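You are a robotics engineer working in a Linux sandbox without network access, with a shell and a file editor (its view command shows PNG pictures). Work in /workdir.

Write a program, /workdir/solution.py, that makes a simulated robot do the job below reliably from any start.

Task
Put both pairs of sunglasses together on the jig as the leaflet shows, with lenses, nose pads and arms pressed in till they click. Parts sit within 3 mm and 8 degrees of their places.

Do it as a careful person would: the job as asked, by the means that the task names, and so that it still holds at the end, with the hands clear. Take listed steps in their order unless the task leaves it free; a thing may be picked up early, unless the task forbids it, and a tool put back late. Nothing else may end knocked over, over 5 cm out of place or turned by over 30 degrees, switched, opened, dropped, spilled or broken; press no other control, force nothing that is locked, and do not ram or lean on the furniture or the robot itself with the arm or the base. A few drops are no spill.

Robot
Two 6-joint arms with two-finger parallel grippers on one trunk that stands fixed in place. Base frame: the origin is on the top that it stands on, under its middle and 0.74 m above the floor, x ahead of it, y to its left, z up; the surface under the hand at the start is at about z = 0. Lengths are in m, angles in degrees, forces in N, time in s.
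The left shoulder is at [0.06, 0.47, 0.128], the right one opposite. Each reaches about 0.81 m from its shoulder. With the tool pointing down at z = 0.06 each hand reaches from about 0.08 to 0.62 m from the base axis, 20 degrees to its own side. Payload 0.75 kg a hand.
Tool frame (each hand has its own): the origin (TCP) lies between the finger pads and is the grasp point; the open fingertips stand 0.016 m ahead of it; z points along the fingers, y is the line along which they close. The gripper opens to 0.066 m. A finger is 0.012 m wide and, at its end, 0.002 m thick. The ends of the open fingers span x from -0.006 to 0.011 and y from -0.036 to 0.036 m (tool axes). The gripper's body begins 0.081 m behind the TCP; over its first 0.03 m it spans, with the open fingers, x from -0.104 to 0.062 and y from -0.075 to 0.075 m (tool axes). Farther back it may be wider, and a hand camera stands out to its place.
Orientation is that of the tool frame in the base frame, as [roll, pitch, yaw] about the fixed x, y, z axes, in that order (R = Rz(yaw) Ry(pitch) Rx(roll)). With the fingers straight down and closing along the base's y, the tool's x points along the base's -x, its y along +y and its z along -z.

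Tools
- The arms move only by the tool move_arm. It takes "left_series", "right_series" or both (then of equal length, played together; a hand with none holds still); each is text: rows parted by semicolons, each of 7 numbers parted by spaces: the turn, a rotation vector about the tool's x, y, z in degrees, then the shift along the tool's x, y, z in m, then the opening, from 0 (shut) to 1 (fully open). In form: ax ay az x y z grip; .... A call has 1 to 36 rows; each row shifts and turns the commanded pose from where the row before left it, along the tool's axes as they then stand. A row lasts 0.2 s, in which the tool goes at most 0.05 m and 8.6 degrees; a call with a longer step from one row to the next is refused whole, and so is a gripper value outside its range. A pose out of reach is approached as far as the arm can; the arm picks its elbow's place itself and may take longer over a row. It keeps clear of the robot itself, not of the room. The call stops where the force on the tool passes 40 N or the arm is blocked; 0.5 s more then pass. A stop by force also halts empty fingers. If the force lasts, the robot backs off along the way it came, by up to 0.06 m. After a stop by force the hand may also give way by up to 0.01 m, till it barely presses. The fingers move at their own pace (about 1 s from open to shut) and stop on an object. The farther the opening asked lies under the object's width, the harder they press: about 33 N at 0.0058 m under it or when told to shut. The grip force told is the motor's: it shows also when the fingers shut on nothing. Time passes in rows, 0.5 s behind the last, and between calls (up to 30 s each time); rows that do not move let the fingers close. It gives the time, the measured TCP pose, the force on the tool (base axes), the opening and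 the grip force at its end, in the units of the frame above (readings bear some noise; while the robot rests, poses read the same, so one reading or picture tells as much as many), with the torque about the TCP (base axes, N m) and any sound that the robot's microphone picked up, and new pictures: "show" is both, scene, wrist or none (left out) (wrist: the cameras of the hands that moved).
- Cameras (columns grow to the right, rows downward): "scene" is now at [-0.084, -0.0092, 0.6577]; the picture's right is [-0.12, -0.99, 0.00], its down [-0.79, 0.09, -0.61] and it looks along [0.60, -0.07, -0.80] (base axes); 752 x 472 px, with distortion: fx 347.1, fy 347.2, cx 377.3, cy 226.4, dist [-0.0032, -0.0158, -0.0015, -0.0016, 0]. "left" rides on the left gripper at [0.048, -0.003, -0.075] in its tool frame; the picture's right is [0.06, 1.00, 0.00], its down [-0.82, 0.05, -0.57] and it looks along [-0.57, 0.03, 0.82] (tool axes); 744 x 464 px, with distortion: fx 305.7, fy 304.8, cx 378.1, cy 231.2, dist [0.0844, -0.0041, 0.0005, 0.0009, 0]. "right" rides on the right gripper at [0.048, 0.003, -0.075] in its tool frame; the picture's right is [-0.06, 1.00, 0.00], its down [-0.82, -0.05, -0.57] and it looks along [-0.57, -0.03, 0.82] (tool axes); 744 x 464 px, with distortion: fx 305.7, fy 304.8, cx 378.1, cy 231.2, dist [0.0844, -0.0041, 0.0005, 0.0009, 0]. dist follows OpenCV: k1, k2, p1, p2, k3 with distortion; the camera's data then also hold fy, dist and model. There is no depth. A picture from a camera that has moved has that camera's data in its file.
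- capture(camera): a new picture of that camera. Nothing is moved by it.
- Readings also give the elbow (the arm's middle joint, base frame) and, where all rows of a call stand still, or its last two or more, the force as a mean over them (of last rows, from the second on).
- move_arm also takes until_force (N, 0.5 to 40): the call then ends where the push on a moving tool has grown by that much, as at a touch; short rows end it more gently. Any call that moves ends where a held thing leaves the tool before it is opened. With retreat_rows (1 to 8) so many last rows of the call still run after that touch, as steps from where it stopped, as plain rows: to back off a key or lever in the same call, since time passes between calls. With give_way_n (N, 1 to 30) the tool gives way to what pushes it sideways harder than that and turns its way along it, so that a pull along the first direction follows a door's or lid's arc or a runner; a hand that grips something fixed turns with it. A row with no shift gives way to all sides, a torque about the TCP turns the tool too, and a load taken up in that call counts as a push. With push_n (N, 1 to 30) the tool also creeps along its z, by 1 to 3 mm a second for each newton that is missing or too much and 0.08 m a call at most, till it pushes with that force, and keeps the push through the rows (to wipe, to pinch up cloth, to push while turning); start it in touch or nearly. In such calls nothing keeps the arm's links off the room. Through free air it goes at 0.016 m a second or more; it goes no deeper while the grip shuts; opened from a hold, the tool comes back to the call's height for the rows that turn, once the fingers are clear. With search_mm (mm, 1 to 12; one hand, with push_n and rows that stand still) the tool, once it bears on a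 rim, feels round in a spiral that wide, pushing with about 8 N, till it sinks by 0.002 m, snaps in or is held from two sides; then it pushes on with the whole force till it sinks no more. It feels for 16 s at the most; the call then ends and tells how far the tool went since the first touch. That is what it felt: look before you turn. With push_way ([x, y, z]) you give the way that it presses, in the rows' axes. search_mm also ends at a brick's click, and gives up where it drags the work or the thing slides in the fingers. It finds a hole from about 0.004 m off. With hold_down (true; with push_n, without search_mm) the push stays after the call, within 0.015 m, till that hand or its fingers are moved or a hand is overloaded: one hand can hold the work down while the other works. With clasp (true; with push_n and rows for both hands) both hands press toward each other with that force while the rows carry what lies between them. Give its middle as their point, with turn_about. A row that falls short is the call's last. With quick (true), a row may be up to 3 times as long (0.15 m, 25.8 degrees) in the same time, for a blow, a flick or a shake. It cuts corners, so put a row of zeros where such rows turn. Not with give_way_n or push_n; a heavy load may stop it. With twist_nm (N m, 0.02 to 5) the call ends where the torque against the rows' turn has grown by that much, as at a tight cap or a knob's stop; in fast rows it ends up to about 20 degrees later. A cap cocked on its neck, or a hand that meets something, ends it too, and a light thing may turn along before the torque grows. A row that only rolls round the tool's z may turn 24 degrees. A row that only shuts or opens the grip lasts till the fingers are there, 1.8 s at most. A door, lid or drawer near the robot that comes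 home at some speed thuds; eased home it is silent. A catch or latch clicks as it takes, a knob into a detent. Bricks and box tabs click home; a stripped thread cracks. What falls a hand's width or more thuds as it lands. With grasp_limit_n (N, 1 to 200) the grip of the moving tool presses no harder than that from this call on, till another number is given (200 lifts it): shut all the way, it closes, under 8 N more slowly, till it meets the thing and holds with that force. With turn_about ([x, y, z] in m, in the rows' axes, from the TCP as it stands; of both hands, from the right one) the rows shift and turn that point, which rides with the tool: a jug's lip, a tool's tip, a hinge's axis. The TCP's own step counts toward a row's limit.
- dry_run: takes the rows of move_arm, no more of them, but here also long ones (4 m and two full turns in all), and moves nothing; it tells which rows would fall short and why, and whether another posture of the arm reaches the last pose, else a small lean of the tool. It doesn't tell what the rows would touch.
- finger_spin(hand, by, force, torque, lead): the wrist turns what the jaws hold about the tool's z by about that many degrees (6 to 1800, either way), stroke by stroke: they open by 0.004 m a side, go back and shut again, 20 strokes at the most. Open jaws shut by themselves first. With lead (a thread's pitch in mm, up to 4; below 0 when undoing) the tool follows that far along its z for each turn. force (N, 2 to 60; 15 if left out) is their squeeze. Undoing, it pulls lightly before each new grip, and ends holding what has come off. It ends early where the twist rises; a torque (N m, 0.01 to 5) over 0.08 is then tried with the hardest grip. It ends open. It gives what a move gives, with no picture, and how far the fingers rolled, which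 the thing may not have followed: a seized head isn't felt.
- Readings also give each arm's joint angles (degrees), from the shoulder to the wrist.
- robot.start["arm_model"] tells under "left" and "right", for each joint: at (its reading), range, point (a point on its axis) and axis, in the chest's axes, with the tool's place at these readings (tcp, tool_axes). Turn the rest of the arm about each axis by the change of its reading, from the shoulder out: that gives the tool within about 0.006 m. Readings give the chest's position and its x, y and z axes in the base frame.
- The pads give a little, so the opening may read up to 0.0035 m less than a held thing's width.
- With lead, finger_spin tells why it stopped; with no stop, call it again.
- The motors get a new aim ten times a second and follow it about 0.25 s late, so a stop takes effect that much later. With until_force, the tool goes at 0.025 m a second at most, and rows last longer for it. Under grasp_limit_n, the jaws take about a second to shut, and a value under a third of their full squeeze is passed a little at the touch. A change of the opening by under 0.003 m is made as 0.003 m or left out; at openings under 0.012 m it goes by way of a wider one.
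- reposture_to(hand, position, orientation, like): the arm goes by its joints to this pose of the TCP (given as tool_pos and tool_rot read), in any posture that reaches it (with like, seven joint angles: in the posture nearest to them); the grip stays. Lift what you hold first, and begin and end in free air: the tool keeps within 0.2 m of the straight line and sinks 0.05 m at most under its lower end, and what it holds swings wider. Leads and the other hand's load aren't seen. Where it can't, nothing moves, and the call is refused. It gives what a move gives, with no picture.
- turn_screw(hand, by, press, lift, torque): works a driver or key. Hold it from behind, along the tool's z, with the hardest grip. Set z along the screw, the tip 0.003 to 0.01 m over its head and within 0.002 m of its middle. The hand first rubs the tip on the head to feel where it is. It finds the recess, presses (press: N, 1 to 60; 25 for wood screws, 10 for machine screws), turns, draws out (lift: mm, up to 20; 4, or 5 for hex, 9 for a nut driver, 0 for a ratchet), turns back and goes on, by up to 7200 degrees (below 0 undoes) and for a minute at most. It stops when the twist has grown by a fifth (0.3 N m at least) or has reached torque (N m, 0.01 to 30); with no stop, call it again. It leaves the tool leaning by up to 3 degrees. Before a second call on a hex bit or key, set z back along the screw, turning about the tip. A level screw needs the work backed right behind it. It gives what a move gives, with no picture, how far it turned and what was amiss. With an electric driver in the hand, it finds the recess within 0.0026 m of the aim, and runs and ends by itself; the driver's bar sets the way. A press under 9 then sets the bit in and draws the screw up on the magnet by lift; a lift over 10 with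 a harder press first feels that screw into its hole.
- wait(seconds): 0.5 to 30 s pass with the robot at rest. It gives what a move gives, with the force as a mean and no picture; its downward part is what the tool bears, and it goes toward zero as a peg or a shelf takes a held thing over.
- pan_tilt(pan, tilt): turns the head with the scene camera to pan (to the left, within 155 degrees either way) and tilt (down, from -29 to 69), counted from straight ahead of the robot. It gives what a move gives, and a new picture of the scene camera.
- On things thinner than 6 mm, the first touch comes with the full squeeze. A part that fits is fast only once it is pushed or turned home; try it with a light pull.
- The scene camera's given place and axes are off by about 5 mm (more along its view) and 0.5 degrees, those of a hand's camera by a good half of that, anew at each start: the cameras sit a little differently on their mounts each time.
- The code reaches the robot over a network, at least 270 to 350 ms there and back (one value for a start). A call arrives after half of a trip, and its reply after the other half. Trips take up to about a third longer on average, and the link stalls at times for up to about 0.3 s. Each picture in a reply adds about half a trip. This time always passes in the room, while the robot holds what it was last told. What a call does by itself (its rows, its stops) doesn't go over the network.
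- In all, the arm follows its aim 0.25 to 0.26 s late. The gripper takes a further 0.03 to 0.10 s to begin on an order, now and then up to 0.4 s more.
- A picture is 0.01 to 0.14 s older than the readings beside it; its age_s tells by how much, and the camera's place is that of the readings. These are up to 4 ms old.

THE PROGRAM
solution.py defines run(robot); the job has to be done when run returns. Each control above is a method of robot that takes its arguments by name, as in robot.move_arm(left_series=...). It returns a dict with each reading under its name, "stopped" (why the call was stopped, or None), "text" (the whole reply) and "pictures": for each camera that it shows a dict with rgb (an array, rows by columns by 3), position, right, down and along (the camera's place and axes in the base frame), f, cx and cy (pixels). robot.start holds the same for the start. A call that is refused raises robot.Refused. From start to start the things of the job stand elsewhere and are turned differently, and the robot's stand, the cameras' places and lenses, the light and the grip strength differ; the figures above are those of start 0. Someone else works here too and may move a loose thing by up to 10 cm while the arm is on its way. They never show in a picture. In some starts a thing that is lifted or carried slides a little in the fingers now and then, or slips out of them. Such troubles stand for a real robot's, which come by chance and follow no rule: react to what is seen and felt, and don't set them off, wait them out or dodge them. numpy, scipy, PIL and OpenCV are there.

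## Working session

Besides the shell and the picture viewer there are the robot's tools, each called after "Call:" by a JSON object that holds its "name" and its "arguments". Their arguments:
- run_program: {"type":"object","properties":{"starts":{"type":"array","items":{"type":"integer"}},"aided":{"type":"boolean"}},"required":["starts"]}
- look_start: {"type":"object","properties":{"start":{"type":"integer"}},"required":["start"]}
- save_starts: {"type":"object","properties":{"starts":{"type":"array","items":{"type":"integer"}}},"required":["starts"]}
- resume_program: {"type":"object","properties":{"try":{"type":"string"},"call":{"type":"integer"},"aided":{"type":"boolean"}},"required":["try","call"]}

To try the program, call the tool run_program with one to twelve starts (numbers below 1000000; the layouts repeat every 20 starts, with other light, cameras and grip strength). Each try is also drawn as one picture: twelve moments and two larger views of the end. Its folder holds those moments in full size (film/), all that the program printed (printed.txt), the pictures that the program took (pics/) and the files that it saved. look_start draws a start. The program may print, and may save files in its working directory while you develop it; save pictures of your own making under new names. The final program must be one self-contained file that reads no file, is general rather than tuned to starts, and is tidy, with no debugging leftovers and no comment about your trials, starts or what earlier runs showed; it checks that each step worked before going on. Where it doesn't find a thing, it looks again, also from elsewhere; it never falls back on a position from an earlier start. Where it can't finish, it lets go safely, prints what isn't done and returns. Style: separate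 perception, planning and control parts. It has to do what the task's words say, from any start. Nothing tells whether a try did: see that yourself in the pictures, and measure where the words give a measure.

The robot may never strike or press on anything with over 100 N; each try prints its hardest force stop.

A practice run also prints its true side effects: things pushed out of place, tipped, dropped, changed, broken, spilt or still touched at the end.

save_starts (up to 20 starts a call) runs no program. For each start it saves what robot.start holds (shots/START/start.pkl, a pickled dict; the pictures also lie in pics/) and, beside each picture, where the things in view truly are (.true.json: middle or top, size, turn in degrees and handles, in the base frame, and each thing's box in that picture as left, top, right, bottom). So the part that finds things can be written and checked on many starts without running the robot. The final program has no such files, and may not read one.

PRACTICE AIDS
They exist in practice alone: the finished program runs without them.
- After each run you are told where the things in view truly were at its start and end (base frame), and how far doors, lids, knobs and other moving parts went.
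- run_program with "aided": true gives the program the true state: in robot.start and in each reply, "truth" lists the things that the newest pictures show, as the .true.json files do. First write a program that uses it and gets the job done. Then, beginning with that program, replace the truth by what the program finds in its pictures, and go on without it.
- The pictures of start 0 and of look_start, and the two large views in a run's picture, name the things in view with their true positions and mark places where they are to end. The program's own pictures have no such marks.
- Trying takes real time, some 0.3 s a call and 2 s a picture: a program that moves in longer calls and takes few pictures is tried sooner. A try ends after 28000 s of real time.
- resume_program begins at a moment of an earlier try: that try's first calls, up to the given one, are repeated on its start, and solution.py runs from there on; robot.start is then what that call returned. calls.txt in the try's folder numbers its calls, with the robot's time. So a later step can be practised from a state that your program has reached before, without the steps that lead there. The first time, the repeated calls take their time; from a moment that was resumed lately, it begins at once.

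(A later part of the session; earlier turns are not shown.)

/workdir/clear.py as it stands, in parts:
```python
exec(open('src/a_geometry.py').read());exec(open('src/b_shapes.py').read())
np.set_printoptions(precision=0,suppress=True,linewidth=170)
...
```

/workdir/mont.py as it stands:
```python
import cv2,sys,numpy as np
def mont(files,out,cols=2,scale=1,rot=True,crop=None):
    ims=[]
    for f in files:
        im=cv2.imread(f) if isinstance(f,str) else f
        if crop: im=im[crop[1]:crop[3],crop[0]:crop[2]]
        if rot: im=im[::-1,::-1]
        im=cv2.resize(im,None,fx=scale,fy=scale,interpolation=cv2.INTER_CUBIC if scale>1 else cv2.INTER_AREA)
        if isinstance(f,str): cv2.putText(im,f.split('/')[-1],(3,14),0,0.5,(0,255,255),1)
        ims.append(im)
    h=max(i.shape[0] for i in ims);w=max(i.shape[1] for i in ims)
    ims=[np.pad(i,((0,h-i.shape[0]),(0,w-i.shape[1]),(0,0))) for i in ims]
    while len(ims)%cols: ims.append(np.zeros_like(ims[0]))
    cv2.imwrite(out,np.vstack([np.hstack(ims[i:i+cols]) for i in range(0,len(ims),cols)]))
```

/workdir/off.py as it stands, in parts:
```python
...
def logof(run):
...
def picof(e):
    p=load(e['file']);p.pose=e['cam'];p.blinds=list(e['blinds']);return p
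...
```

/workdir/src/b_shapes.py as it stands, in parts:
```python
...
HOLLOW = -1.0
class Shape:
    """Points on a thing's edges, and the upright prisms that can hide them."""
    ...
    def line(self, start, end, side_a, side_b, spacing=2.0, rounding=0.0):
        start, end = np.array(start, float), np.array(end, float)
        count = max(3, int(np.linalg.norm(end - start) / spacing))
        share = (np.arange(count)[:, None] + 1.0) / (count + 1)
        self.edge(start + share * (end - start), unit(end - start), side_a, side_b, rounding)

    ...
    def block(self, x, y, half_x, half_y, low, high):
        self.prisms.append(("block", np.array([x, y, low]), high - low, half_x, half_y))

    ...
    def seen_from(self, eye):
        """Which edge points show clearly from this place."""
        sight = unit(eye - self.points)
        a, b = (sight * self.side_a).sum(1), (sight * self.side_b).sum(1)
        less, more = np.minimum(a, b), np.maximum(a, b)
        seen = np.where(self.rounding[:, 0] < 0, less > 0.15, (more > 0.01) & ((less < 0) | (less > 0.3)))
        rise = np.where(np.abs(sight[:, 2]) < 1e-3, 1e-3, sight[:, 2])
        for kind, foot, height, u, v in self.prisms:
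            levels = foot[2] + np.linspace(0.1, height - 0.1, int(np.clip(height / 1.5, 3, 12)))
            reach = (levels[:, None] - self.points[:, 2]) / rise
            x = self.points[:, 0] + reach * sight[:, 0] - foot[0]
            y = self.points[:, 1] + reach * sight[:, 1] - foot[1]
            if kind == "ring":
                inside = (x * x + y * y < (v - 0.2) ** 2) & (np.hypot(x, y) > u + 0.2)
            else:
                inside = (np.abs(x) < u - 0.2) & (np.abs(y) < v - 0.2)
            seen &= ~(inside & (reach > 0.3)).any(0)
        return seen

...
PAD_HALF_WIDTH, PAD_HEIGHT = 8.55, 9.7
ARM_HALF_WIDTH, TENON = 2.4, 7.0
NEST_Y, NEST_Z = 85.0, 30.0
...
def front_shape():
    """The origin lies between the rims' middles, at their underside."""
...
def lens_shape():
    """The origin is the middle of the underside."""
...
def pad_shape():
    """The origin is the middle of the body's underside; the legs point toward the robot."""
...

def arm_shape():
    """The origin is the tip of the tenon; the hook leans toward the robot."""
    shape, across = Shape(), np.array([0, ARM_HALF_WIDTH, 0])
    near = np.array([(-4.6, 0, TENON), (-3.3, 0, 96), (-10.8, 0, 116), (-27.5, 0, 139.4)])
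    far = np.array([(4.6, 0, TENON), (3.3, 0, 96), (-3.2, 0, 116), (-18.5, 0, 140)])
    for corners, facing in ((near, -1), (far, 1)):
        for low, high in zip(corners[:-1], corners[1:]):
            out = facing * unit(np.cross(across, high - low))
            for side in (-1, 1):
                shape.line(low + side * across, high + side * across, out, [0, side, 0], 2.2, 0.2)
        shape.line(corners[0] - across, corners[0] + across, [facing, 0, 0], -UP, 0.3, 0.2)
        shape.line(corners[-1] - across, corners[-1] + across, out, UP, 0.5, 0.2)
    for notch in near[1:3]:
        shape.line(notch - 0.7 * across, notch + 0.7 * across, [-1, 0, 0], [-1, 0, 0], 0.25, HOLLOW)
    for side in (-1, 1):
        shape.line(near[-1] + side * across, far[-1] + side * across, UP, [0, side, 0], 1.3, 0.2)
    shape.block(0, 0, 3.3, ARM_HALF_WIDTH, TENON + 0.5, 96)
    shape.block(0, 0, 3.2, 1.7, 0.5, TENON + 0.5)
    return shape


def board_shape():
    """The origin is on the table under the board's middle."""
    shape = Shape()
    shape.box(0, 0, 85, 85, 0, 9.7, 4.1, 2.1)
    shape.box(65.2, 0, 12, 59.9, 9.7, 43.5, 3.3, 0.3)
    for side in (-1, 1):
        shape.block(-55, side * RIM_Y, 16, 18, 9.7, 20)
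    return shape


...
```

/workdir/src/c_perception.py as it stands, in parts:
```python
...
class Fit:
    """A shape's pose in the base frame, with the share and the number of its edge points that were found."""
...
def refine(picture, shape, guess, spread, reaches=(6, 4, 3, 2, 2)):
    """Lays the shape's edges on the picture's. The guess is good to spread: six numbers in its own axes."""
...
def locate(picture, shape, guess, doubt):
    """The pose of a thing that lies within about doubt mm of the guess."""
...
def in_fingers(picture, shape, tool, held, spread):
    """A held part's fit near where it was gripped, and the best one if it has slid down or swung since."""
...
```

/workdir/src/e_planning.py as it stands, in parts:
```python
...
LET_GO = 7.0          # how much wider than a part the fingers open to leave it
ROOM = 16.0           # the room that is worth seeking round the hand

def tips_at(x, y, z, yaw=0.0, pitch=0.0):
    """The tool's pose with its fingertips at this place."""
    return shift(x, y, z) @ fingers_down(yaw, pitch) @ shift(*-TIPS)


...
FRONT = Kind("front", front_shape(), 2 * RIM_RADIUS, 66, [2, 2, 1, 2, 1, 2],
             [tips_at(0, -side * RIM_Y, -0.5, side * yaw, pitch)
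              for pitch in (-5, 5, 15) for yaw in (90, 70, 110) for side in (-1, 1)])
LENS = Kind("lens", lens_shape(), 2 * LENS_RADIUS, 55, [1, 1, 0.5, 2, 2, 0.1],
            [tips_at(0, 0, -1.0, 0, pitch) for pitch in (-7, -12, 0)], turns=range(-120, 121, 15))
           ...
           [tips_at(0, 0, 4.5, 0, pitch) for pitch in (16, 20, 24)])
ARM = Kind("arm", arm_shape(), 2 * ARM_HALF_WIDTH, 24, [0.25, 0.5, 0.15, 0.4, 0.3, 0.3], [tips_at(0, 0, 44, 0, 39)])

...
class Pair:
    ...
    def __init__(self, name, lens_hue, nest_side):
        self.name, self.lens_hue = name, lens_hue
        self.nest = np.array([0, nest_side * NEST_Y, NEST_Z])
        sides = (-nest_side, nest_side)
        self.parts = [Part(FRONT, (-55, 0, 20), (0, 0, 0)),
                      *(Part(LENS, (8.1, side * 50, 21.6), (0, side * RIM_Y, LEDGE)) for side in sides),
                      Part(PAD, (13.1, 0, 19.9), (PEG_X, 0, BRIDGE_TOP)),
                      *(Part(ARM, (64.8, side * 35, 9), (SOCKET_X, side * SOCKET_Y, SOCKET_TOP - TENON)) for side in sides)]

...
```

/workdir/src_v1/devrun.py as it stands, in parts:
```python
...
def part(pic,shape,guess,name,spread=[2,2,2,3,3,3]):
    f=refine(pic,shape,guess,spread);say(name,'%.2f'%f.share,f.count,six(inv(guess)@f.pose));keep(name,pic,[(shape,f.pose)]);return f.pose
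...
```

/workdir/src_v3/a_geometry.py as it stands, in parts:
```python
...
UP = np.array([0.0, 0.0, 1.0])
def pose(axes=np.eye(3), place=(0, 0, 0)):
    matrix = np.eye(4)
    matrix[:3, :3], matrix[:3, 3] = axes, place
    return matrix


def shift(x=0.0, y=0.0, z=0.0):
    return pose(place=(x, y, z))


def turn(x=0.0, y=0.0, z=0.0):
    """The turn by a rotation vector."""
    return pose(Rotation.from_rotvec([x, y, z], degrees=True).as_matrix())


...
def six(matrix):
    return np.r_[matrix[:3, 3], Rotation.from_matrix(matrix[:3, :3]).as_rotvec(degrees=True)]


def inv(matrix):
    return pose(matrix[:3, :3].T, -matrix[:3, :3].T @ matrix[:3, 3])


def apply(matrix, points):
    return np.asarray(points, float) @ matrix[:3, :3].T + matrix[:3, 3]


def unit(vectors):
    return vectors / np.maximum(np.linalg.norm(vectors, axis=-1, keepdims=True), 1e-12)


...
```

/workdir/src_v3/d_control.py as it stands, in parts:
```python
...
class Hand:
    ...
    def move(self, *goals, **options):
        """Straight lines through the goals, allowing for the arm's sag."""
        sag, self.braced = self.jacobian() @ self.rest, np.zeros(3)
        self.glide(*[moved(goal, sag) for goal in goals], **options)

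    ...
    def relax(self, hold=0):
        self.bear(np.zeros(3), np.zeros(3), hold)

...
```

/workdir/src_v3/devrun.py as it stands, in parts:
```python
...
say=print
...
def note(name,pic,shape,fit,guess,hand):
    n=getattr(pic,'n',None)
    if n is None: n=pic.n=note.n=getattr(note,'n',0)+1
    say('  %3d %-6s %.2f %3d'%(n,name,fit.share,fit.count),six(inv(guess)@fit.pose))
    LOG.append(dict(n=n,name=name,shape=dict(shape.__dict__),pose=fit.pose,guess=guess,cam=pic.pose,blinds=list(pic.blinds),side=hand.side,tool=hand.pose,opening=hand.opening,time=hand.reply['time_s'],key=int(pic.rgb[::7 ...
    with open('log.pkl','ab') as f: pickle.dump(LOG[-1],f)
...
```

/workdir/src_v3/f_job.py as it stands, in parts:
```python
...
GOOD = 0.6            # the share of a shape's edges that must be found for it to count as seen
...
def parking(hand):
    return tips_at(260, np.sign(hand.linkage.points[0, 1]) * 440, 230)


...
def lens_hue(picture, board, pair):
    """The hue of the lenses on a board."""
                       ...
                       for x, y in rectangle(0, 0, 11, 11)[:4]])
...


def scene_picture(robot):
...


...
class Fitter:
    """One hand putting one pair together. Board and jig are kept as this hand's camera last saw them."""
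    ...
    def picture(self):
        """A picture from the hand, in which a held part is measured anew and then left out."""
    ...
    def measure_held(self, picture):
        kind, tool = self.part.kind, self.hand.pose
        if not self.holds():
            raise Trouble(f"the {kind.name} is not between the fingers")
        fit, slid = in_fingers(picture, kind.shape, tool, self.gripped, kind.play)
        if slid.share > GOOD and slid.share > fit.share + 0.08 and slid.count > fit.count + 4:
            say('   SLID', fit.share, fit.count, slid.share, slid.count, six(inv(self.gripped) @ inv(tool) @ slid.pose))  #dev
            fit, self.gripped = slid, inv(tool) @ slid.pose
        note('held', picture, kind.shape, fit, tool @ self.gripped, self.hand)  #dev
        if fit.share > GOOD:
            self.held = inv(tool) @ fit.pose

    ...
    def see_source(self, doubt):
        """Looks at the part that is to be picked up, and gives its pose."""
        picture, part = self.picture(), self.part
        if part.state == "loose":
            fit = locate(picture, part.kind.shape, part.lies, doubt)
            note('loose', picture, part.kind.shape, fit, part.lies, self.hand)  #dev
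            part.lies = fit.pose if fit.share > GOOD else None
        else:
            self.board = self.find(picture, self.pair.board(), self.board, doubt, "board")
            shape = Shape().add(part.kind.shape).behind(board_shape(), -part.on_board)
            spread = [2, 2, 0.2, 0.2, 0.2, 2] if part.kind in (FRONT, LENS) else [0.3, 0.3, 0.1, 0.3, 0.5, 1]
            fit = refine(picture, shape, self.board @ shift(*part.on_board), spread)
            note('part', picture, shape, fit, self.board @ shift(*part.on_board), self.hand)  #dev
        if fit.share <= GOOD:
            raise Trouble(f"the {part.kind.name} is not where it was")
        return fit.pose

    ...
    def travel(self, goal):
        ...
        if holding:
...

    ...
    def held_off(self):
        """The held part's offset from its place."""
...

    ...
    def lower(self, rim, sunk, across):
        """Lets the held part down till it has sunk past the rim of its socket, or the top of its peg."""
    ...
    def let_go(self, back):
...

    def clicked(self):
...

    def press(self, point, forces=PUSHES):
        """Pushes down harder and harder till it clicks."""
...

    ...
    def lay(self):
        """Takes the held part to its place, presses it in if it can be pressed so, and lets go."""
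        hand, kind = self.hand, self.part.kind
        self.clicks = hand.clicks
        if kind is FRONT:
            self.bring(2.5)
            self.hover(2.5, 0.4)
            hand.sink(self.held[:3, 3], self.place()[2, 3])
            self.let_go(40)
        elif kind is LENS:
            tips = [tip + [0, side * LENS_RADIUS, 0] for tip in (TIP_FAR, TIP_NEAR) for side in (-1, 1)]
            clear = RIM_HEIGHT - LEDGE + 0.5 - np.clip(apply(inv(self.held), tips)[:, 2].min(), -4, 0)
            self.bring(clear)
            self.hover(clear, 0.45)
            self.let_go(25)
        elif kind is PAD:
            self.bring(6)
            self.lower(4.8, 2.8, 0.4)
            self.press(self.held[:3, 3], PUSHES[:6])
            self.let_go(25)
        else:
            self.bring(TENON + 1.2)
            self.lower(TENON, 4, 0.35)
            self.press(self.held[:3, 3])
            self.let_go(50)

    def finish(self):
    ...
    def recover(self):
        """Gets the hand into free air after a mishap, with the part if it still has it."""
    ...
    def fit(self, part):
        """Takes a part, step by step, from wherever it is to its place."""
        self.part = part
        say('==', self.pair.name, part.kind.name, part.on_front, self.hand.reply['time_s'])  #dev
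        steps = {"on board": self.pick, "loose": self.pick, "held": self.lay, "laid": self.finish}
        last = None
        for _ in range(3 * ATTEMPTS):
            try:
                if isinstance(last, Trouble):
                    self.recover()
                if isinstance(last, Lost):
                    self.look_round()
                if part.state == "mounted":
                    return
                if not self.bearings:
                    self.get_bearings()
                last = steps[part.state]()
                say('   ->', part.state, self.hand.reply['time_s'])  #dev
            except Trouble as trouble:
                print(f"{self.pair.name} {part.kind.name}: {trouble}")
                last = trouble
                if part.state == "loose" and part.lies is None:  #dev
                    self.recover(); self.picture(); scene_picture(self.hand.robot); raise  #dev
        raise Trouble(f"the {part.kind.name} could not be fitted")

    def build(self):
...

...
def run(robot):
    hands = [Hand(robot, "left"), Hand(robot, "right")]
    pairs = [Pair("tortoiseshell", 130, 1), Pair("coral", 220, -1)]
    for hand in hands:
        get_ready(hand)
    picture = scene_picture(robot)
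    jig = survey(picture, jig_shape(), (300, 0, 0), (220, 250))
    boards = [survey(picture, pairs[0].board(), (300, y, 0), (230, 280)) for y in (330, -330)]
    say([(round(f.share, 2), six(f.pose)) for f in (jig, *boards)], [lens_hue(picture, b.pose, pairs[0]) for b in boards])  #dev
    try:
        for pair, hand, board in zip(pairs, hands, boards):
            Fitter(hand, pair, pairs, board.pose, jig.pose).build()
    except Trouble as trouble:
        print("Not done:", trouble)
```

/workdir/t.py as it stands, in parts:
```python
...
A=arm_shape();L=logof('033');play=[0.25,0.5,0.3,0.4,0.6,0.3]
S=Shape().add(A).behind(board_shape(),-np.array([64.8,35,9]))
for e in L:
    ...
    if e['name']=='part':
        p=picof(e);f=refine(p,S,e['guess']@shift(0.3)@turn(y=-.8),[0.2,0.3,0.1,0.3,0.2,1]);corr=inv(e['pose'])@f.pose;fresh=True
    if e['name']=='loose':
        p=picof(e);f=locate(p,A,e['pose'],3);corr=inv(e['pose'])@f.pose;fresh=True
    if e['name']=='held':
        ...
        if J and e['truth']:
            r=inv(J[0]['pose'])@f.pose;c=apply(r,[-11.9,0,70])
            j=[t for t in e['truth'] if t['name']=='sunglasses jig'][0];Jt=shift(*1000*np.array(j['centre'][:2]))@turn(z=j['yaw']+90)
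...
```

```bash
cd /workdir && python - <<'E'
p='src/b_shapes.py';s=open(p).read()
s=s.replace("((less < 0) | (less > 0.3))","((less <= 0.01) | (less > 0.3))")
a=s.index("def arm_shape");b=s.index("def board_shape")
s=s[:a]+'''def arm_shape():
    """The origin is the tip of the tenon; the hook leans toward the robot."""
    shape, flat = Shape(), np.array([1, 0, 1])
    near = np.array([(-4.6, 2.65, TENON), (-3.3, 2.35, 96), (-10.8, 2.33, 116), (-27.5, 2.33, 139.4)])
    far = np.array([(4.6, 2.65, TENON), (3.3, 2.35, 96), (-3.2, 2.33, 116), (-18.5, 2.33, 140)])
    for corners, facing in ((near, -1), (far, 1)):
        for low, high in zip(corners[:-1], corners[1:]):
            out = facing * unit(np.cross([0, 1, 0], (high - low) * flat))
            for side in (-1, 1):
                shape.line(low * [1, side, 1], high * [1, side, 1], out, [0, side, 0], 2.2, 0.2)
        shape.line(corners[0] * [1, -0.8, 1], corners[0] * [1, 0.8, 1], [facing, 0, 0], -UP, 0.25, 0.2)
        shape.line(corners[-1] * [1, -1, 1], corners[-1], out, UP, 0.5, 0.2)
    for notch in near[1:3]:
        shape.line(notch * [1, -0.7, 1], notch * [1, 0.7, 1], [-1, 0, 0], [-1, 0, 0], 0.2, HOLLOW)
    for side in (-1, 1):
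        shape.line(near[-1] * [1, side, 1], far[-1] * [1, side, 1], UP, [0, side, 0], 1.3, 0.2)
    shape.block(0, 0, 3.3, ARM_HALF_WIDTH, TENON + 0.5, 96)
    shape.block(0, 0, 3.2, 1.7, 0.5, TENON + 0.5)
    return shape


'''+s[b:]
s=s.replace("ARM_HALF_WIDTH, TENON = 2.4, 7.0","ARM_HALF_WIDTH, TENON = 2.5, 7.0")
open(p,'w').write(s)
E
python t.py | cut -c1-330
```

```text
44 0.98 101 0.99 107 0.12s   [ 0.51  0.21  0.26  0.05 -0.17  0.42]
45 0.96 96 0.96 95 0.10s   [0.09 0.1  0.02 0.12 0.05 0.14] tilt 3.2 true 3 [ 0.07 -3.18] [0.   0.78 0.03]
46 0.94 101 0.95 103 0.10s   [ 0.01  0.13  0.05  0.2  -0.09  0.03] tilt 3.8 true 3 [ 0.9  -3.68] [-1.64  0.48 -0.94]
47 0.98 104 1.00 106 0.11s   [ 0.02  0.26  0.03  0.35 -0.05  0.03] tilt 2.8 true 2 [ 0.47 -2.79] [-1.49  0.78 -1.66]
48 0.98 104 1.00 106 0.11s   [ 0.06  0.3   0.02  0.42 -0.07  0.08] tilt 2.6 true 2 [ 0.25 -2.63] [-1.42  0.94 -1.3 ]
49 0.98 104 1.00 106 0.10s   [ 0.02  0.3   0.02  0.42 -0.06  0.06] tilt 2.7 true 2 [ 0.38 -2.62] [-1.35  0.8  -1.27]
53 0.98 104 0.99 103 0.09s   [ 1.04  0.08 -0.06 -0.09 -0.66  0.35]
54 0.79 84 0.93 114 0.10s S [ 0.94  0.27 -3.15  0.39 -1.35  0.06] tilt 2.9 true 2 [ 0.1  -2.86] [ 0.19  0.95 -2.02]
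55 0.61 75 0.92 116 0.12s S [-0.28  0.03 -3.33  0.06 -0.22  0.12] tilt 4.8 true 3 [ 0.5  -4.74] [-0.8   0.63 -2.78]
56 0.96 122 0.97 122 0.12s   [-0.07  0.09 -0.03  0.04  0.4   0.02] tilt 7.7 true 6 [ 0.87 -7.61] [-0.5   0.94 -1.88]
57 0.98 124 0.97 123 0.11s   [-0.02  0.09 -0.01  0.05  0.12  0.02] tilt 8.0 true 6 [ 1.42 -7.87] [-0.7   0.39 -2.74]
58 0.95 120 0.93 118 0.11s   [-0.    0.08 -0.01  0.05  0.17  0.03] tilt 7.0 true 5 [ 0.13 -7.04] [-0.26  0.2  -2.48]
63 0.87 105 0.88 107 0.11s   [ 1.56  0.09 -0.29 -0.06 -1.38  0.32]
64 0.86 104 0.90 109 0.12s   [ 0.02  0.13 -0.    0.17 -0.05  0.16] tilt 2.7 true 4 [ 0.84 -2.75] [ 3.23  0.04 -1.44]
65 0.87 105 0.87 105 0.11s   [-0.06  0.21 -0.01  0.27  0.05  0.19] tilt 3.5 true 5 [ 0.68 -3.54] [ 2.23  0.18 -1.8 ]
66 0.90 108 0.90 106 0.12s   [-0.05  0.28 -0.03  0.37  0.03  0.24] tilt 2.7 true 4 [ 1.08 -2.61] [ 1.49  0.01 -0.82]
67 0.88 105 0.88 107 0.12s   [-0.02  0.32 -0.03  0.45  0.02  0.34] tilt 3.9 true 5 [ 1.77 -3.58] [ 0.66 -0.86 -1.64]
68 0.87 103 0.94 116 0.11s   [-0.11  0.3   0.    0.44  0.1   0.36] tilt 1.4 true 3 [-0.38 -1.61] [ 2.59 -0.2  -1.35]
69 0.86 102 0.92 113 0.11s   [-0.19  0.31  0.01  0.46  0.15  0.33] tilt 2.6 true 4 [-0.57 -2.7 ] [ 2.21  0.07 -1.24]
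70 0.88 105 0.90 106 0.11s   [-0.15  0.32 -0.02  0.47  0.14  0.35] tilt 2.0 true 3 [-0.37 -2.13] [ 3.2   0.96 -2.2 ]
71 0.86 102 0.91 112 0.11s   [-0.07  0.34 -0.01  0.49  0.05  0.32] tilt 2.4 true 4 [-0.35 -2.54] [ 2.14  0.67 -1.79]
112 0.99 102 0.99 102 0.10s   [ 1.47  0.17  0.05  0.33 -1.34  0.14]
113 0.91 94 0.93 99 0.10s   [-0.01 -0.03  0.   -0.03 -0.1   0.16] tilt 4.2 true 3 [-0.18 -4.19] [ 1.22  1.67 -1.41]
114 0.98 101 0.98 102 0.09s   [-0.08  0.09  0.02  0.06 -0.03  0.14] tilt 3.5 true 2 [-0.49 -3.46] [ 1.33  0.98 -1.49]
115 0.99 102 0.99 102 0.09s   [-0.11  0.1   0.03  0.1   0.03  0.11] tilt 2.9 true 1 [ 0.15 -2.91] [-0.37  0.47 -2.02]
116 0.98 101 0.98 102 0.11s   [ 0.    0.1  -0.    0.12 -0.11  0.16] tilt 2.2 true 1 [ 0.06 -2.22] [-0.56  0.47 -2.3 ]
117 0.98 101 0.98 102 0.11s   [-0.    0.13 -0.02  0.14 -0.1   0.15] tilt 2.3 true 1 [-0.07 -2.25] [ 0.03  1.15 -1.65]
121 1.00 103 0.99 102 0.12s   [ 0.91  0.17 -0.52  0.25 -0.98  0.01]
122 0.92 95 0.92 95 0.12s   [ 0.18  0.04 -0.03  0.03 -0.4   0.06] tilt 2.3 true 1 [ 0.04 -2.27] [-1.53  1.51 -1.27]
123 0.98 101 0.99 103 0.12s   [ 0.22  0.08 -0.03  0.07 -0.42  0.07] tilt 3.9 true 1 [-0.39 -3.83] [-4.53  0.53 -1.86]
124 0.98 101 0.98 101 0.12s   [ 0.16  0.12 -0.06  0.12 -0.38  0.07] tilt 1.3 true 1 [-0.02 -1.33] [-3.91  0.72 -1.53]
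125 0.98 101 0.98 101 0.12s   [ 0.16  0.12 -0.05  0.13 -0.37  0.09] tilt 1.7 true 1 [ 0.01 -1.66] [-3.14  0.5  -1.63]
```

```bash
cd /workdir && awk '/^== .* arm/{p=1} /^== .* (front|lens|nose)/{p=0} p' runs/033_start1/printed.txt | grep -E "==|sink|off|push|snap|miss" | cut -c1-100 | awk '/== tortoiseshell arm/{c++} c!=2 || /coral/{ if(/coral/)c=3; print}'; cat > t2.py <<'E'
exec(open('off.py').read())
np.set_printoptions(precision=2,suppress=True,linewidth=170)
L=logof('033')
# believed place of held parts (jig frame) against truth
for e in L:
    if e['name']!='held': continue
    J=[x for x in L if x['n']==e['n'] and x['name']=='jig']
    if not J: continue
    n=len(e['shape'].points);top=e['shape'].points[:,2].max()
    nm,c=('arm',[-11.9,0,69.75]) if top>100 else ('front',[0,0,5.3]) if n>400 else ('lens',[0,0,1.5]) if top<4 else ('pad',[-5.6,0,4.85])
    r=inv(J[0]['pose'])@e['pose'];c=apply(r,c)
    j=[t for t in e['truth'] if t['name']=='sunglasses jig'][0];Jt=shift(*1000*np.array(j['centre'][:2]))@turn(z=j['yaw']+90)
    tr=min((apply(inv(Jt),1000*np.array(t['centre'])) for t in e['truth'] if t['name'].endswith(nm)),key=lambda t:np.linalg.norm(t-c))
    print(e['n'],nm,'%.1f'%(c-tr)[2],end='; ')
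E
python t2.py
```

```text
== tortoiseshell arm [ 13.05 -65.55   3.55] 462.9
   miss [-2.38  0.14] 0.46
   miss [0.88 0.01] 0.90
   miss [-0.23  0.12] 0.97
   sink [ 5.87  3.07 -0.12]
   off [0.68 1.13 3.18]
   push 4 [-0.03  2.    0.05] [ 0.17 -0.21  2.04]
   push 8 [-0.11  2.21 -1.55] [-0.96  1.37  7.05]
   push 12 [ 0.2   1.84 -1.73] [-0.38 -0.59 11.8 ]
!! 578.1 None ['heard: snap']
   push 16 [ 0.24  1.91 -2.53] [-1.01  2.82 14.28]
== coral arm [13.05 65.55  3.55] 1186.9
   miss [1.11 0.28] -0.54
   miss [-0.16 -0.49] 1.16
   miss [0.1  0.01] 0.78
   sink [ 5.68  1.27 -0.83]
   off [-0.01 -0.39  2.48]
   push 4 [-0.7  -0.95 -0.04] [-0.23 -0.47  3.65]
   push 8 [-0.49 -1.11 -0.21] [-0.79 -2.13  7.52]
   push 12 [-0.47 -1.04 -0.5 ] [-1.03 -2.64 11.72]
!! 1309.4 None ['heard: snap']
   push 16 [-0.06 -0.92 -1.39] [ 1.68  5.45 15.25]
== coral arm [ 13.05 -65.55   3.55] 1314.2
   miss [ 0.34 -0.63] 0.77
   miss [0.15 0.42] 0.68
   sink [ 5.58  1.87 -1.43]
   off [-0.27 -1.15  1.87]
   push 4 [-0.85 -1.58  0.46] [-1.34 -3.21  4.04]
   push 8 [-0.63 -1.39  0.16] [-0.87 -0.87  8.96]
   push 12 [-0.5  -1.51 -0.11] [-1.22 -2.02 12.39]
!! 1391.2 None ['heard: snap']
   push 16 [-0.49 -1.71 -1.02] [-1.42 -3.37 14.61]
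7 front -0.9; 8 front -0.4; 9 front 0.5; 10 front 0.0; 16 lens 0.2; 17 lens -1.1; 18 lens 1.9; 19 lens -0.3; 20 lens 0.4; 21 lens -0.1; 22 lens 0.1; 28 lens -0.3; 29 lens -0.2; 30 lens -0.7; 31 lens -0.5; 37 pad -0.8; 38 pad -0.3; 39 pad -0.3; 40 pad -0.4; 45 arm -0.1; 46 arm -1.1; 47 arm -1.8; 48 arm -1.5; 49 arm -1.4; 54 arm 2.6; 55 arm 1.0; 56 arm 2.1; 57 arm 1.4; 58 arm 1.5; 64 arm 1.8; 65 arm 1.4; 66 arm 2.4; 67 arm 1.6; 68 arm 0.4; 69 arm 0.5; 70 arm -0.4; 71 arm 0.0; 78 front -0.1; 79 front -1.3; 80 front -0.5; 81 front -0.6; 82 front -0.7; 88 lens 1.1; 89 lens 0.2; 90 lens 0.2; 96 lens 0.6; 97 lens -0.3; 98 lens -0.3; 99 lens 0.2; 105 pad -0.6; 106 pad -0.9; 107 pad -0.2; 108 pad -0.3; 113 arm -0.6; 114 arm -0.8; 115 arm -1.3; 116 arm -1.6; 117 arm -0.9; 122 arm -0.4; 123 arm -0.9; 124 arm -0.7; 125 arm -0.8; 
```

```bash
cd /workdir && python - <<'E'
p='src/b_shapes.py';s=open(p).read()
s=s.replace("(-3.3, 2.35, 96), (-10.8, 2.33, 116), (-27.5, 2.33, 139.4)","(-3.3, 2.35, 95), (-10.8, 2.33, 115), (-27.5, 2.33, 138.4)")
s=s.replace("(3.3, 2.35, 96), (-3.2, 2.33, 116), (-18.5, 2.33, 140)","(3.3, 2.35, 95), (-3.2, 2.33, 115), (-18.5, 2.33, 139)")
s=s.replace("TENON + 0.5, 96)","TENON + 0.5, 95)")
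open(p,'w').write(s)
s=open('t.py').read()
s=s.replace("shift(0.3)@turn(y=-.8)","shift(0.3,0,1)@turn(y=-.9)").replace("[-11.9,0,70]","[-11.9,0,69.75]").replace("[64.8,35,9]","[65.1,35,10]")
s=s.replace("corr=inv(e['pose'])@f.pose;fresh=True\n    if e['name']=='loose'","corr=inv(e['pose'])@f.pose;fresh=True;print('  part %.2f'%f.share,six(inv(e['guess']@shift(0.3,0,1)@turn(y=-.9))@f.pose))\n    if e['name']=='loose'")
s=s.replace("f=locate(p,A,e['pose'],3);","f=locate(p,A,e['pose'],3);print('  loose %.2f %d'%(f.share,f.count),six(inv(e['pose'])@f.pose));")
open('t.py','w').write(s)
E
python t.py | cut -c1-330
```

```text
  part 0.89 [ 0.18  0.07  0.12  0.22  0.41 -1.  ]
  part 0.79 [ 0.07  0.08 -0.06  0.1   0.1  -0.15]
  part 0.93 [-0.16  0.    0.43  0.04 -0.17  0.29]
44 0.97 103 1.00 107 0.10s   [-0.61  0.15  0.24  0.    0.78  0.38]
45 0.95 94 0.94 97 0.10s   [0.04 0.09 0.03 0.11 0.08 0.12] tilt 2.3 true 3 [ 0.01 -2.26] [-0.04  0.79  0.95]
46 0.94 91 0.96 102 0.10s   [-0.03  0.11  0.05  0.19 -0.08  0.01] tilt 2.9 true 3 [ 0.85 -2.78] [-1.7   0.48 -0.03]
47 0.98 102 1.00 106 0.10s   [-0.01  0.25  0.03  0.36 -0.09  0.04] tilt 2.0 true 2 [ 0.43 -1.93] [-1.58  0.77 -0.76]
48 0.99 104 1.00 106 0.11s   [ 0.03  0.29  0.03  0.42 -0.1   0.07] tilt 1.8 true 2 [ 0.21 -1.76] [-1.51  0.94 -0.4 ]
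49 0.98 103 1.00 106 0.11s   [-0.    0.3   0.02  0.43 -0.1   0.05] tilt 1.8 true 2 [ 0.34 -1.77] [-1.44  0.8  -0.38]
  part 0.77 [ 0.24  0.09  0.13 -0.18  0.55  1.6 ]
  part 0.85 [ 0.25 -0.23  0.11 -0.31  0.38  1.47]
  part 0.97 [ 0.04 -0.1   0.28 -0.09  0.11  2.26]
53 0.98 103 0.99 106 0.11s   [ 0.    0.03 -0.1  -0.13  0.23  0.26]
54 0.79 85 0.93 114 0.12s S [ 1.02  0.27 -3.16  0.41 -1.54  0.06] tilt 2.2 true 2 [ 0.08 -2.25] [-0.05  0.94 -1.19]
55 0.59 73 0.92 115 0.12s S [-0.19  0.04 -3.34  0.06 -0.25  0.12] tilt 4.2 true 3 [ 0.48 -4.15] [-1.05  0.62 -1.97]
56 0.96 120 0.97 121 0.12s   [-0.07  0.07 -0.03  0.03  0.42  0.02] tilt 7.1 true 6 [ 0.84 -7.01] [-0.78  0.92 -1.08]
57 0.98 124 0.97 121 0.11s   [-0.02  0.07 -0.02  0.04  0.13  0.04] tilt 7.4 true 6 [ 1.39 -7.27] [-0.98  0.36 -1.94]
58 0.94 119 0.95 119 0.10s   [ 0.    0.07 -0.01  0.04  0.15  0.04] tilt 6.5 true 5 [ 0.11 -6.48] [-0.57  0.19 -1.68]
  loose 0.91 164 [-1.59 -0.17  1.99  0.04 -1.87  0.4 ]
  loose 0.94 156 [-1.95 -0.28  0.41 -0.07 -1.69  1.08]
  loose 0.89 131 [ 2.11  0.18 -1.93  0.1  -0.91  0.25]
63 0.88 106 0.93 112 0.09s   [ 0.89  0.04  0.29 -0.1  -0.84  0.31]
64 0.85 103 0.92 108 0.08s   [ 0.02  0.13  0.01  0.18 -0.09  0.14] tilt 1.9 true 4 [ 0.8  -2.05] [ 3.02  0.01 -0.6 ]
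65 0.86 104 0.87 105 0.08s   [-0.06  0.21 -0.    0.28  0.    0.18] tilt 2.7 true 5 [ 0.64 -2.85] [ 2.    0.14 -0.96]
66 0.90 105 0.95 113 0.11s   [-0.05  0.27 -0.02  0.36 -0.03  0.25] tilt 1.9 true 4 [ 1.02 -1.93] [ 1.27 -0.04  0.02]
67 0.88 106 0.88 107 0.11s   [-0.03  0.29 -0.02  0.44  0.    0.3 ] tilt 3.1 true 5 [ 1.72 -2.86] [ 0.46 -0.91 -0.79]
68 0.87 105 0.96 117 0.11s S [-0.62  0.25  0.66  0.46 -0.45  0.45] tilt 0.9 true 3 [-0.4  -1.41] [ 1.26 -0.31  0.02]
69 0.94 114 0.93 114 0.11s   [-0.01  0.03 -0.01  0.06 -0.21  0.11] tilt 2.6 true 4 [-0.55 -2.76] [ 0.61 -0.1   0.02]
70 0.93 113 0.93 112 0.11s   [ 0.02  0.04  0.01  0.08 -0.39  0.16] tilt 2.1 true 3 [-0.35 -2.36] [ 1.41  0.75 -0.92]
71 0.93 112 0.93 113 0.11s   [ 0.07  0.04 -0.    0.08 -0.28  0.13] tilt 2.3 true 4 [-0.35 -2.58] [ 0.56  0.46 -0.49]
  part 1.00 [ 0.19  0.15 -0.    0.14  0.21 -0.31]
  part 0.95 [ 0.08  0.11 -0.2   0.07  0.03 -0.57]
  part 0.99 [-0.12  0.18 -0.13  0.06 -0.17 -0.51]
112 1.00 103 1.00 104 0.10s   [ 0.52  0.06  0.01  0.33 -0.49  0.2 ]
113 0.91 94 0.93 96 0.10s   [-0.02 -0.01  0.01 -0.02 -0.06  0.2 ] tilt 3.6 true 3 [-0.15 -3.63] [ 0.78  1.73 -0.62]
114 0.97 100 0.98 101 0.11s   [-0.1   0.07  0.03  0.04  0.03  0.18] tilt 2.9 true 2 [-0.48 -2.88] [ 0.91  1.04 -0.69]
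115 0.99 103 0.99 103 0.11s   [-0.12  0.09  0.03  0.09  0.06  0.16] tilt 2.4 true 1 [ 0.16 -2.35] [-0.81  0.52 -1.21]
116 0.97 101 0.98 101 0.10s   [-0.01  0.12  0.    0.13 -0.09  0.21] tilt 1.7 true 1 [ 0.08 -1.68] [-0.99  0.53 -1.5 ]
117 0.97 101 0.98 102 0.10s   [-0.02  0.13 -0.02  0.14 -0.07  0.19] tilt 1.7 true 1 [-0.06 -1.69] [-0.4   1.21 -0.85]
  part 0.93 [-0.   -0.18  0.05 -0.14  0.08  0.1 ]
  part 0.95 [-0.06 -0.23 -0.06 -0.17 -0.1   0.22]
  part 0.97 [-0.08 -0.24  0.01 -0.16 -0.08  0.11]
121 0.99 102 0.99 102 0.10s   [-0.31  0.24 -0.55  0.3   0.01  0.01]
122 0.93 96 0.93 96 0.11s   [ 0.18  0.02 -0.04  0.02 -0.45  0.05] tilt 1.4 true 1 [ 0.07 -1.41] [-1.69  1.51 -0.38]
123 0.98 101 0.99 102 0.10s   [ 0.22  0.05 -0.03  0.05 -0.45  0.06] tilt 3.0 true 1 [-0.36 -2.96] [-4.7   0.53 -0.96]
124 0.97 100 0.98 101 0.10s   [ 0.16  0.11 -0.07  0.12 -0.41  0.04] tilt 0.5 true 1 [ 0.02 -0.45] [-4.04  0.74 -0.63]
125 0.98 101 0.98 101 0.10s   [ 0.16  0.11 -0.06  0.13 -0.42  0.07] tilt 0.8 true 1 [ 0.04 -0.8 ] [-3.29  0.51 -0.73]
```

```bash
cd /workdir && cat > t2.py <<'E'
exec(open('off.py').read())
np.set_printoptions(precision=1,suppress=True,linewidth=170)
K={len(s.points):(n,s,p) for n,s,p in (('front',front_shape(),[2,2,1,2,1,2]),('lens',lens_shape(),[1,1,.5,2,2,.1]),('pad',pad_shape(),[1,.5,.3,.5,2,.5]))}
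for run in sys.argv[1:]:
  L=logof(run);g=None
  for e in L:
    if e['name']=='part': g=None
    if e['name']=='held' and len(e['shape'].points) in K and e['file']:
        nm,A,play=K[len(e['shape'].points)];p=picof(e);tool=e['tool'];fresh=g is None
        if fresh: g=inv(tool)@e['guess']
        a,b=in_fingers(p,A,tool,g,play);S=b.share>a.share+.08 and b.count>a.count+4
        print(e['n'],nm,'%.2f %d %.2f %d'%(a.share,a.count,b.share,b.count),six(inv(g)@inv(tool)@a.pose),six(inv(g)@inv(tool)@b.pose) if S else '')
        if fresh: g=inv(tool)@a.pose
E
python t2.py 033 | cut -c1-330
```

```text
6 front 0.77 313 0.78 317 [-0.1 -0.3 -0.1 -0.1  0.3 -0.4] 
7 front 0.75 306 0.76 312 [-0.1 -0.  -0.3 -0.4  0.2  0. ] 
8 front 0.80 328 0.81 333 [-0.   0.  -0.1 -0.   0.1 -0. ] 
9 front 0.86 355 0.87 358 [-0.1  0.1  0.2 -0.1 -0.2  0.1] 
10 front 0.87 354 0.88 355 [-0.1  0.1  0.1  0.1 -0.2  0.1] 
15 lens 0.98 63 0.98 63 [-0.  -0.   0.2 -0.4  0.4 -0. ] 
16 lens 0.88 56 0.89 57 [ 0.1  0.1  0.1 -0.3 -0.7 -0. ] 
17 lens 0.88 56 0.88 56 [ 0.1  0.  -0.2  0.9 -1.   0. ] 
18 lens 0.97 62 0.97 61 [-0.5  0.7  1.9 -1.5  0.4 -0. ] 
19 lens 0.91 58 0.94 60 [ 0.1 -0.   0.  -0.5 -0.1 -0. ] 
20 lens 0.88 56 0.94 60 [ 0.1 -0.   0.5  2.6  0.9 -0. ] 
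21 lens 0.88 56 0.94 60 [ 0.1  0.   0.4 -0.1  0.2 -0. ] 
22 lens 0.95 61 0.88 56 [ 0.1 -0.1  0.1  2.4 -0.7 -0. ] 
27 lens 0.97 60 0.97 61 [0.2 0.  0.1 0.9 0.2 0. ] 
28 lens 0.94 60 0.94 60 [ 0.   0.  -0.1 -1.1  0.7 -0. ] 
29 lens 0.87 55 0.89 56 [ 0.1  0.1  0.  -2.3 -0.1  0. ] 
30 lens 0.90 57 0.98 62 [ 0.   0.1  0.  -1.9 -0.4  0. ] 
31 lens 0.95 60 0.98 62 [ 0.1  0.2 -0.2 -1.9 -1.2 -0. ] 
36 pad 1.00 51 1.00 51 [ 0.3 -0.  -0.  -0.1 -0.5  0.1] 
37 pad 0.94 48 0.94 48 [ 0.1 -0.  -0.3 -0.   0.6  0. ] 
38 pad 0.90 47 0.96 50 [-0.2 -0.  -0.2  0.1  0.6 -0.3] 
39 pad 0.94 48 0.98 50 [-0.1  0.  -0.3 -0.1  1.2  0. ] 
40 pad 0.92 47 0.92 47 [-0.   0.  -0.3 -0.1  1.1  0.1] 
77 front 0.87 363 0.88 365 [-0.3 -0.3  0.1  0.2 -0.  -0.3] 
78 front 0.88 365 0.88 363 [ 0.  -0.  -0.1 -0.   0.1 -0. ] 
79 front 0.85 352 0.86 355 [ 0.  -0.  -0.1 -0.   0.1 -0. ] 
80 front 0.91 372 0.91 372 [ 0.  -0.1  0.6 -1.2  0.1 -0. ] 
81 front 0.91 373 0.91 373 [ 0.  -0.1  0.5 -1.2  0.2 -0. ] 
82 front 0.91 375 0.91 374 [ 0.  -0.1  0.3 -0.8  0.1 -0. ] 
87 lens 0.92 57 0.97 60 [ 0.3 -0.  -0.   0.3 -0.5  0. ] 
88 lens 0.94 58 0.97 62 [ 0.3 -0.  -0.5 -0.8  0.5 -0. ] 
89 lens 0.95 59 0.97 60 [ 0.3 -0.  -0.2  0.7  1.4  0. ] 
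90 lens 0.94 58 1.00 62 [ 0.3 -0.  -0.6 -0.7 -0.   0. ] 
95 lens 0.90 56 0.98 61 [-0.1 -0.  -0.1 -0.1 -1.1  0. ] [-0.1 -0.1 -0.4  0.2 -1.7  0. ]
96 lens 0.82 51 0.84 52 [ 0.  -0.   0.3  1.   1.3 -0. ] 
97 lens 0.92 58 0.98 61 [ 0.   0.   0.1 -1.  -0.2  0. ] 
98 lens 0.98 62 0.95 60 [ 0.1  0.1  0.2 -0.7  0.3 -0. ] 
99 lens 1.00 62 0.97 60 [ 0.  -0.   0.5  0.1  1.   0. ] 
104 pad 1.00 46 1.00 46 [-0.2  0.1 -0.   0.1 -0.2 -0. ] 
105 pad 1.00 46 1.00 47 [ 0.1  0.  -0.2  0.1  0.1 -0.1] 
106 pad 1.00 46 1.00 46 [ 0.  -0.  -0.2  0.1  0.4 -0.1] 
107 pad 0.98 45 0.98 45 [ 0.1 -0.  -0.2  0.2  0.4 -0.1] 
108 pad 0.93 43 0.93 43 [ 0.1 -0.  -0.2  0.1  0.4 -0.1] 
```

```bash
cd /workdir && python - <<'E'
p='src/e_planning.py';s=open(p).read()
s=s.replace("[0.25, 0.5, 0.15, 0.4, 0.3, 0.3], [tips_at(0, 0, 44, 0, 39)])","[0.25, 0.5, 0.3, 0.4, 0.6, 0.3], [tips_at(0, 0, 43, 0, 39)])")
s=s.replace("(64.8, side * 35, 9)","(65.1, side * 35, 10)")
s=s.replace("ROOM = 16.0 ","RACK_LEAN = -0.9      # how the arms lean in their rack\nROOM = 16.0 ")
open(p,'w').write(s)
p='src/f_job.py';s=open(p).read()
s=s.replace("""        if slid.share > GOOD and slid.share > fit.share + 0.08""","""        if kind in (FRONT, LENS) and fit.share > GOOD and np.linalg.norm(self.held_off()) < 14:
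            return                          # this near, the edges of its seat would mislead a finer measure
        if slid.share > GOOD and slid.share > fit.share + 0.08""")
s=s.replace("""            spread = [2, 2, 0.2, 0.2, 0.2, 2] if part.kind in (FRONT, LENS) else [0.3, 0.3, 0.1, 0.3, 0.5, 1]
            fit = refine(picture, shape, self.board @ shift(*part.on_board), spread)
            note('part', picture, shape, fit, self.board @ shift(*part.on_board), self.hand)  #dev
""","""            spread = [2, 2, 0.2, 0.2, 0.2, 2] if part.kind in (FRONT, LENS) else [0.3, 0.3, 0.1, 0.3, 0.25, 1]
            guess = self.board @ shift(*part.on_board) @ turn(y=RACK_LEAN * (part.kind is ARM))
            fit = refine(picture, shape, guess, spread)
            note('part', picture, shape, fit, guess, self.hand)  #dev
""")
s=s.replace("""            self.lower(TENON, 4, 0.35)
            self.press(self.held[:3, 3])
            self.let_go(50)
""","""            for lean in (0, 3, -3):
                self.laid = turn(y=lean)
                self.lower(TENON, 4, 0.35)
                self.press(self.held[:3, 3])
                if self.clicked() or lean < 0:
                    break
                hand.relax()
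                hand.move(shift(z=TENON + 3) @ hand.pose, pace=2)
            self.let_go(50)
""")
s=s.replace("""                    self.recover(); self.picture(); scene_picture(self.hand.robot); raise  #dev
""","""                    self.recover(); note('gone', self.picture(), part.kind.shape, Fit(pose()), pose(), self.hand); self.hand.grip = 66; self.travel(parking(self.hand)); p = scene_picture(self.hand.robot); note('scene', p, part.kind.shape, Fit(pose()), pose(), self.hand)  #dev
                    if part.kind is FRONT: raise  #dev
                    return  #dev
""")
s=s.replace("""    try:
        for pair, hand, board in zip(pairs, hands, boards):
            Fitter(hand, pair, pairs, board.pose, jig.pose).build()
    except Trouble as trouble:
        print("Not done:", trouble)
""","""    for pair, hand, board in zip(pairs, hands, boards):
        fitter = Fitter(hand, pair, pairs, board.pose, jig.pose)
        try:
            fitter.build()
        except Trouble as trouble:
            print("Not done:", trouble)
            fitter.recover()
            fitter.travel(parking(hand))
""")
s=s.replace("""say([(round(f.share, 2), six(f.pose)) for f in (jig, *boards)], [lens_hue(picture, b.pose, pairs[0]) for b in boards])  #dev""","""say(' ', *[(round(float(f.share), 2), *six(f.pose)[[0, 1, 5]].round().tolist()) for f in (jig, *boards)], *[lens_hue(picture, b.pose, pairs[0]) for b in boards])  #dev""")
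open(p,'w').write(s)
E
sh mk.sh && python -c "import solution"
```

```text
(no output)
```

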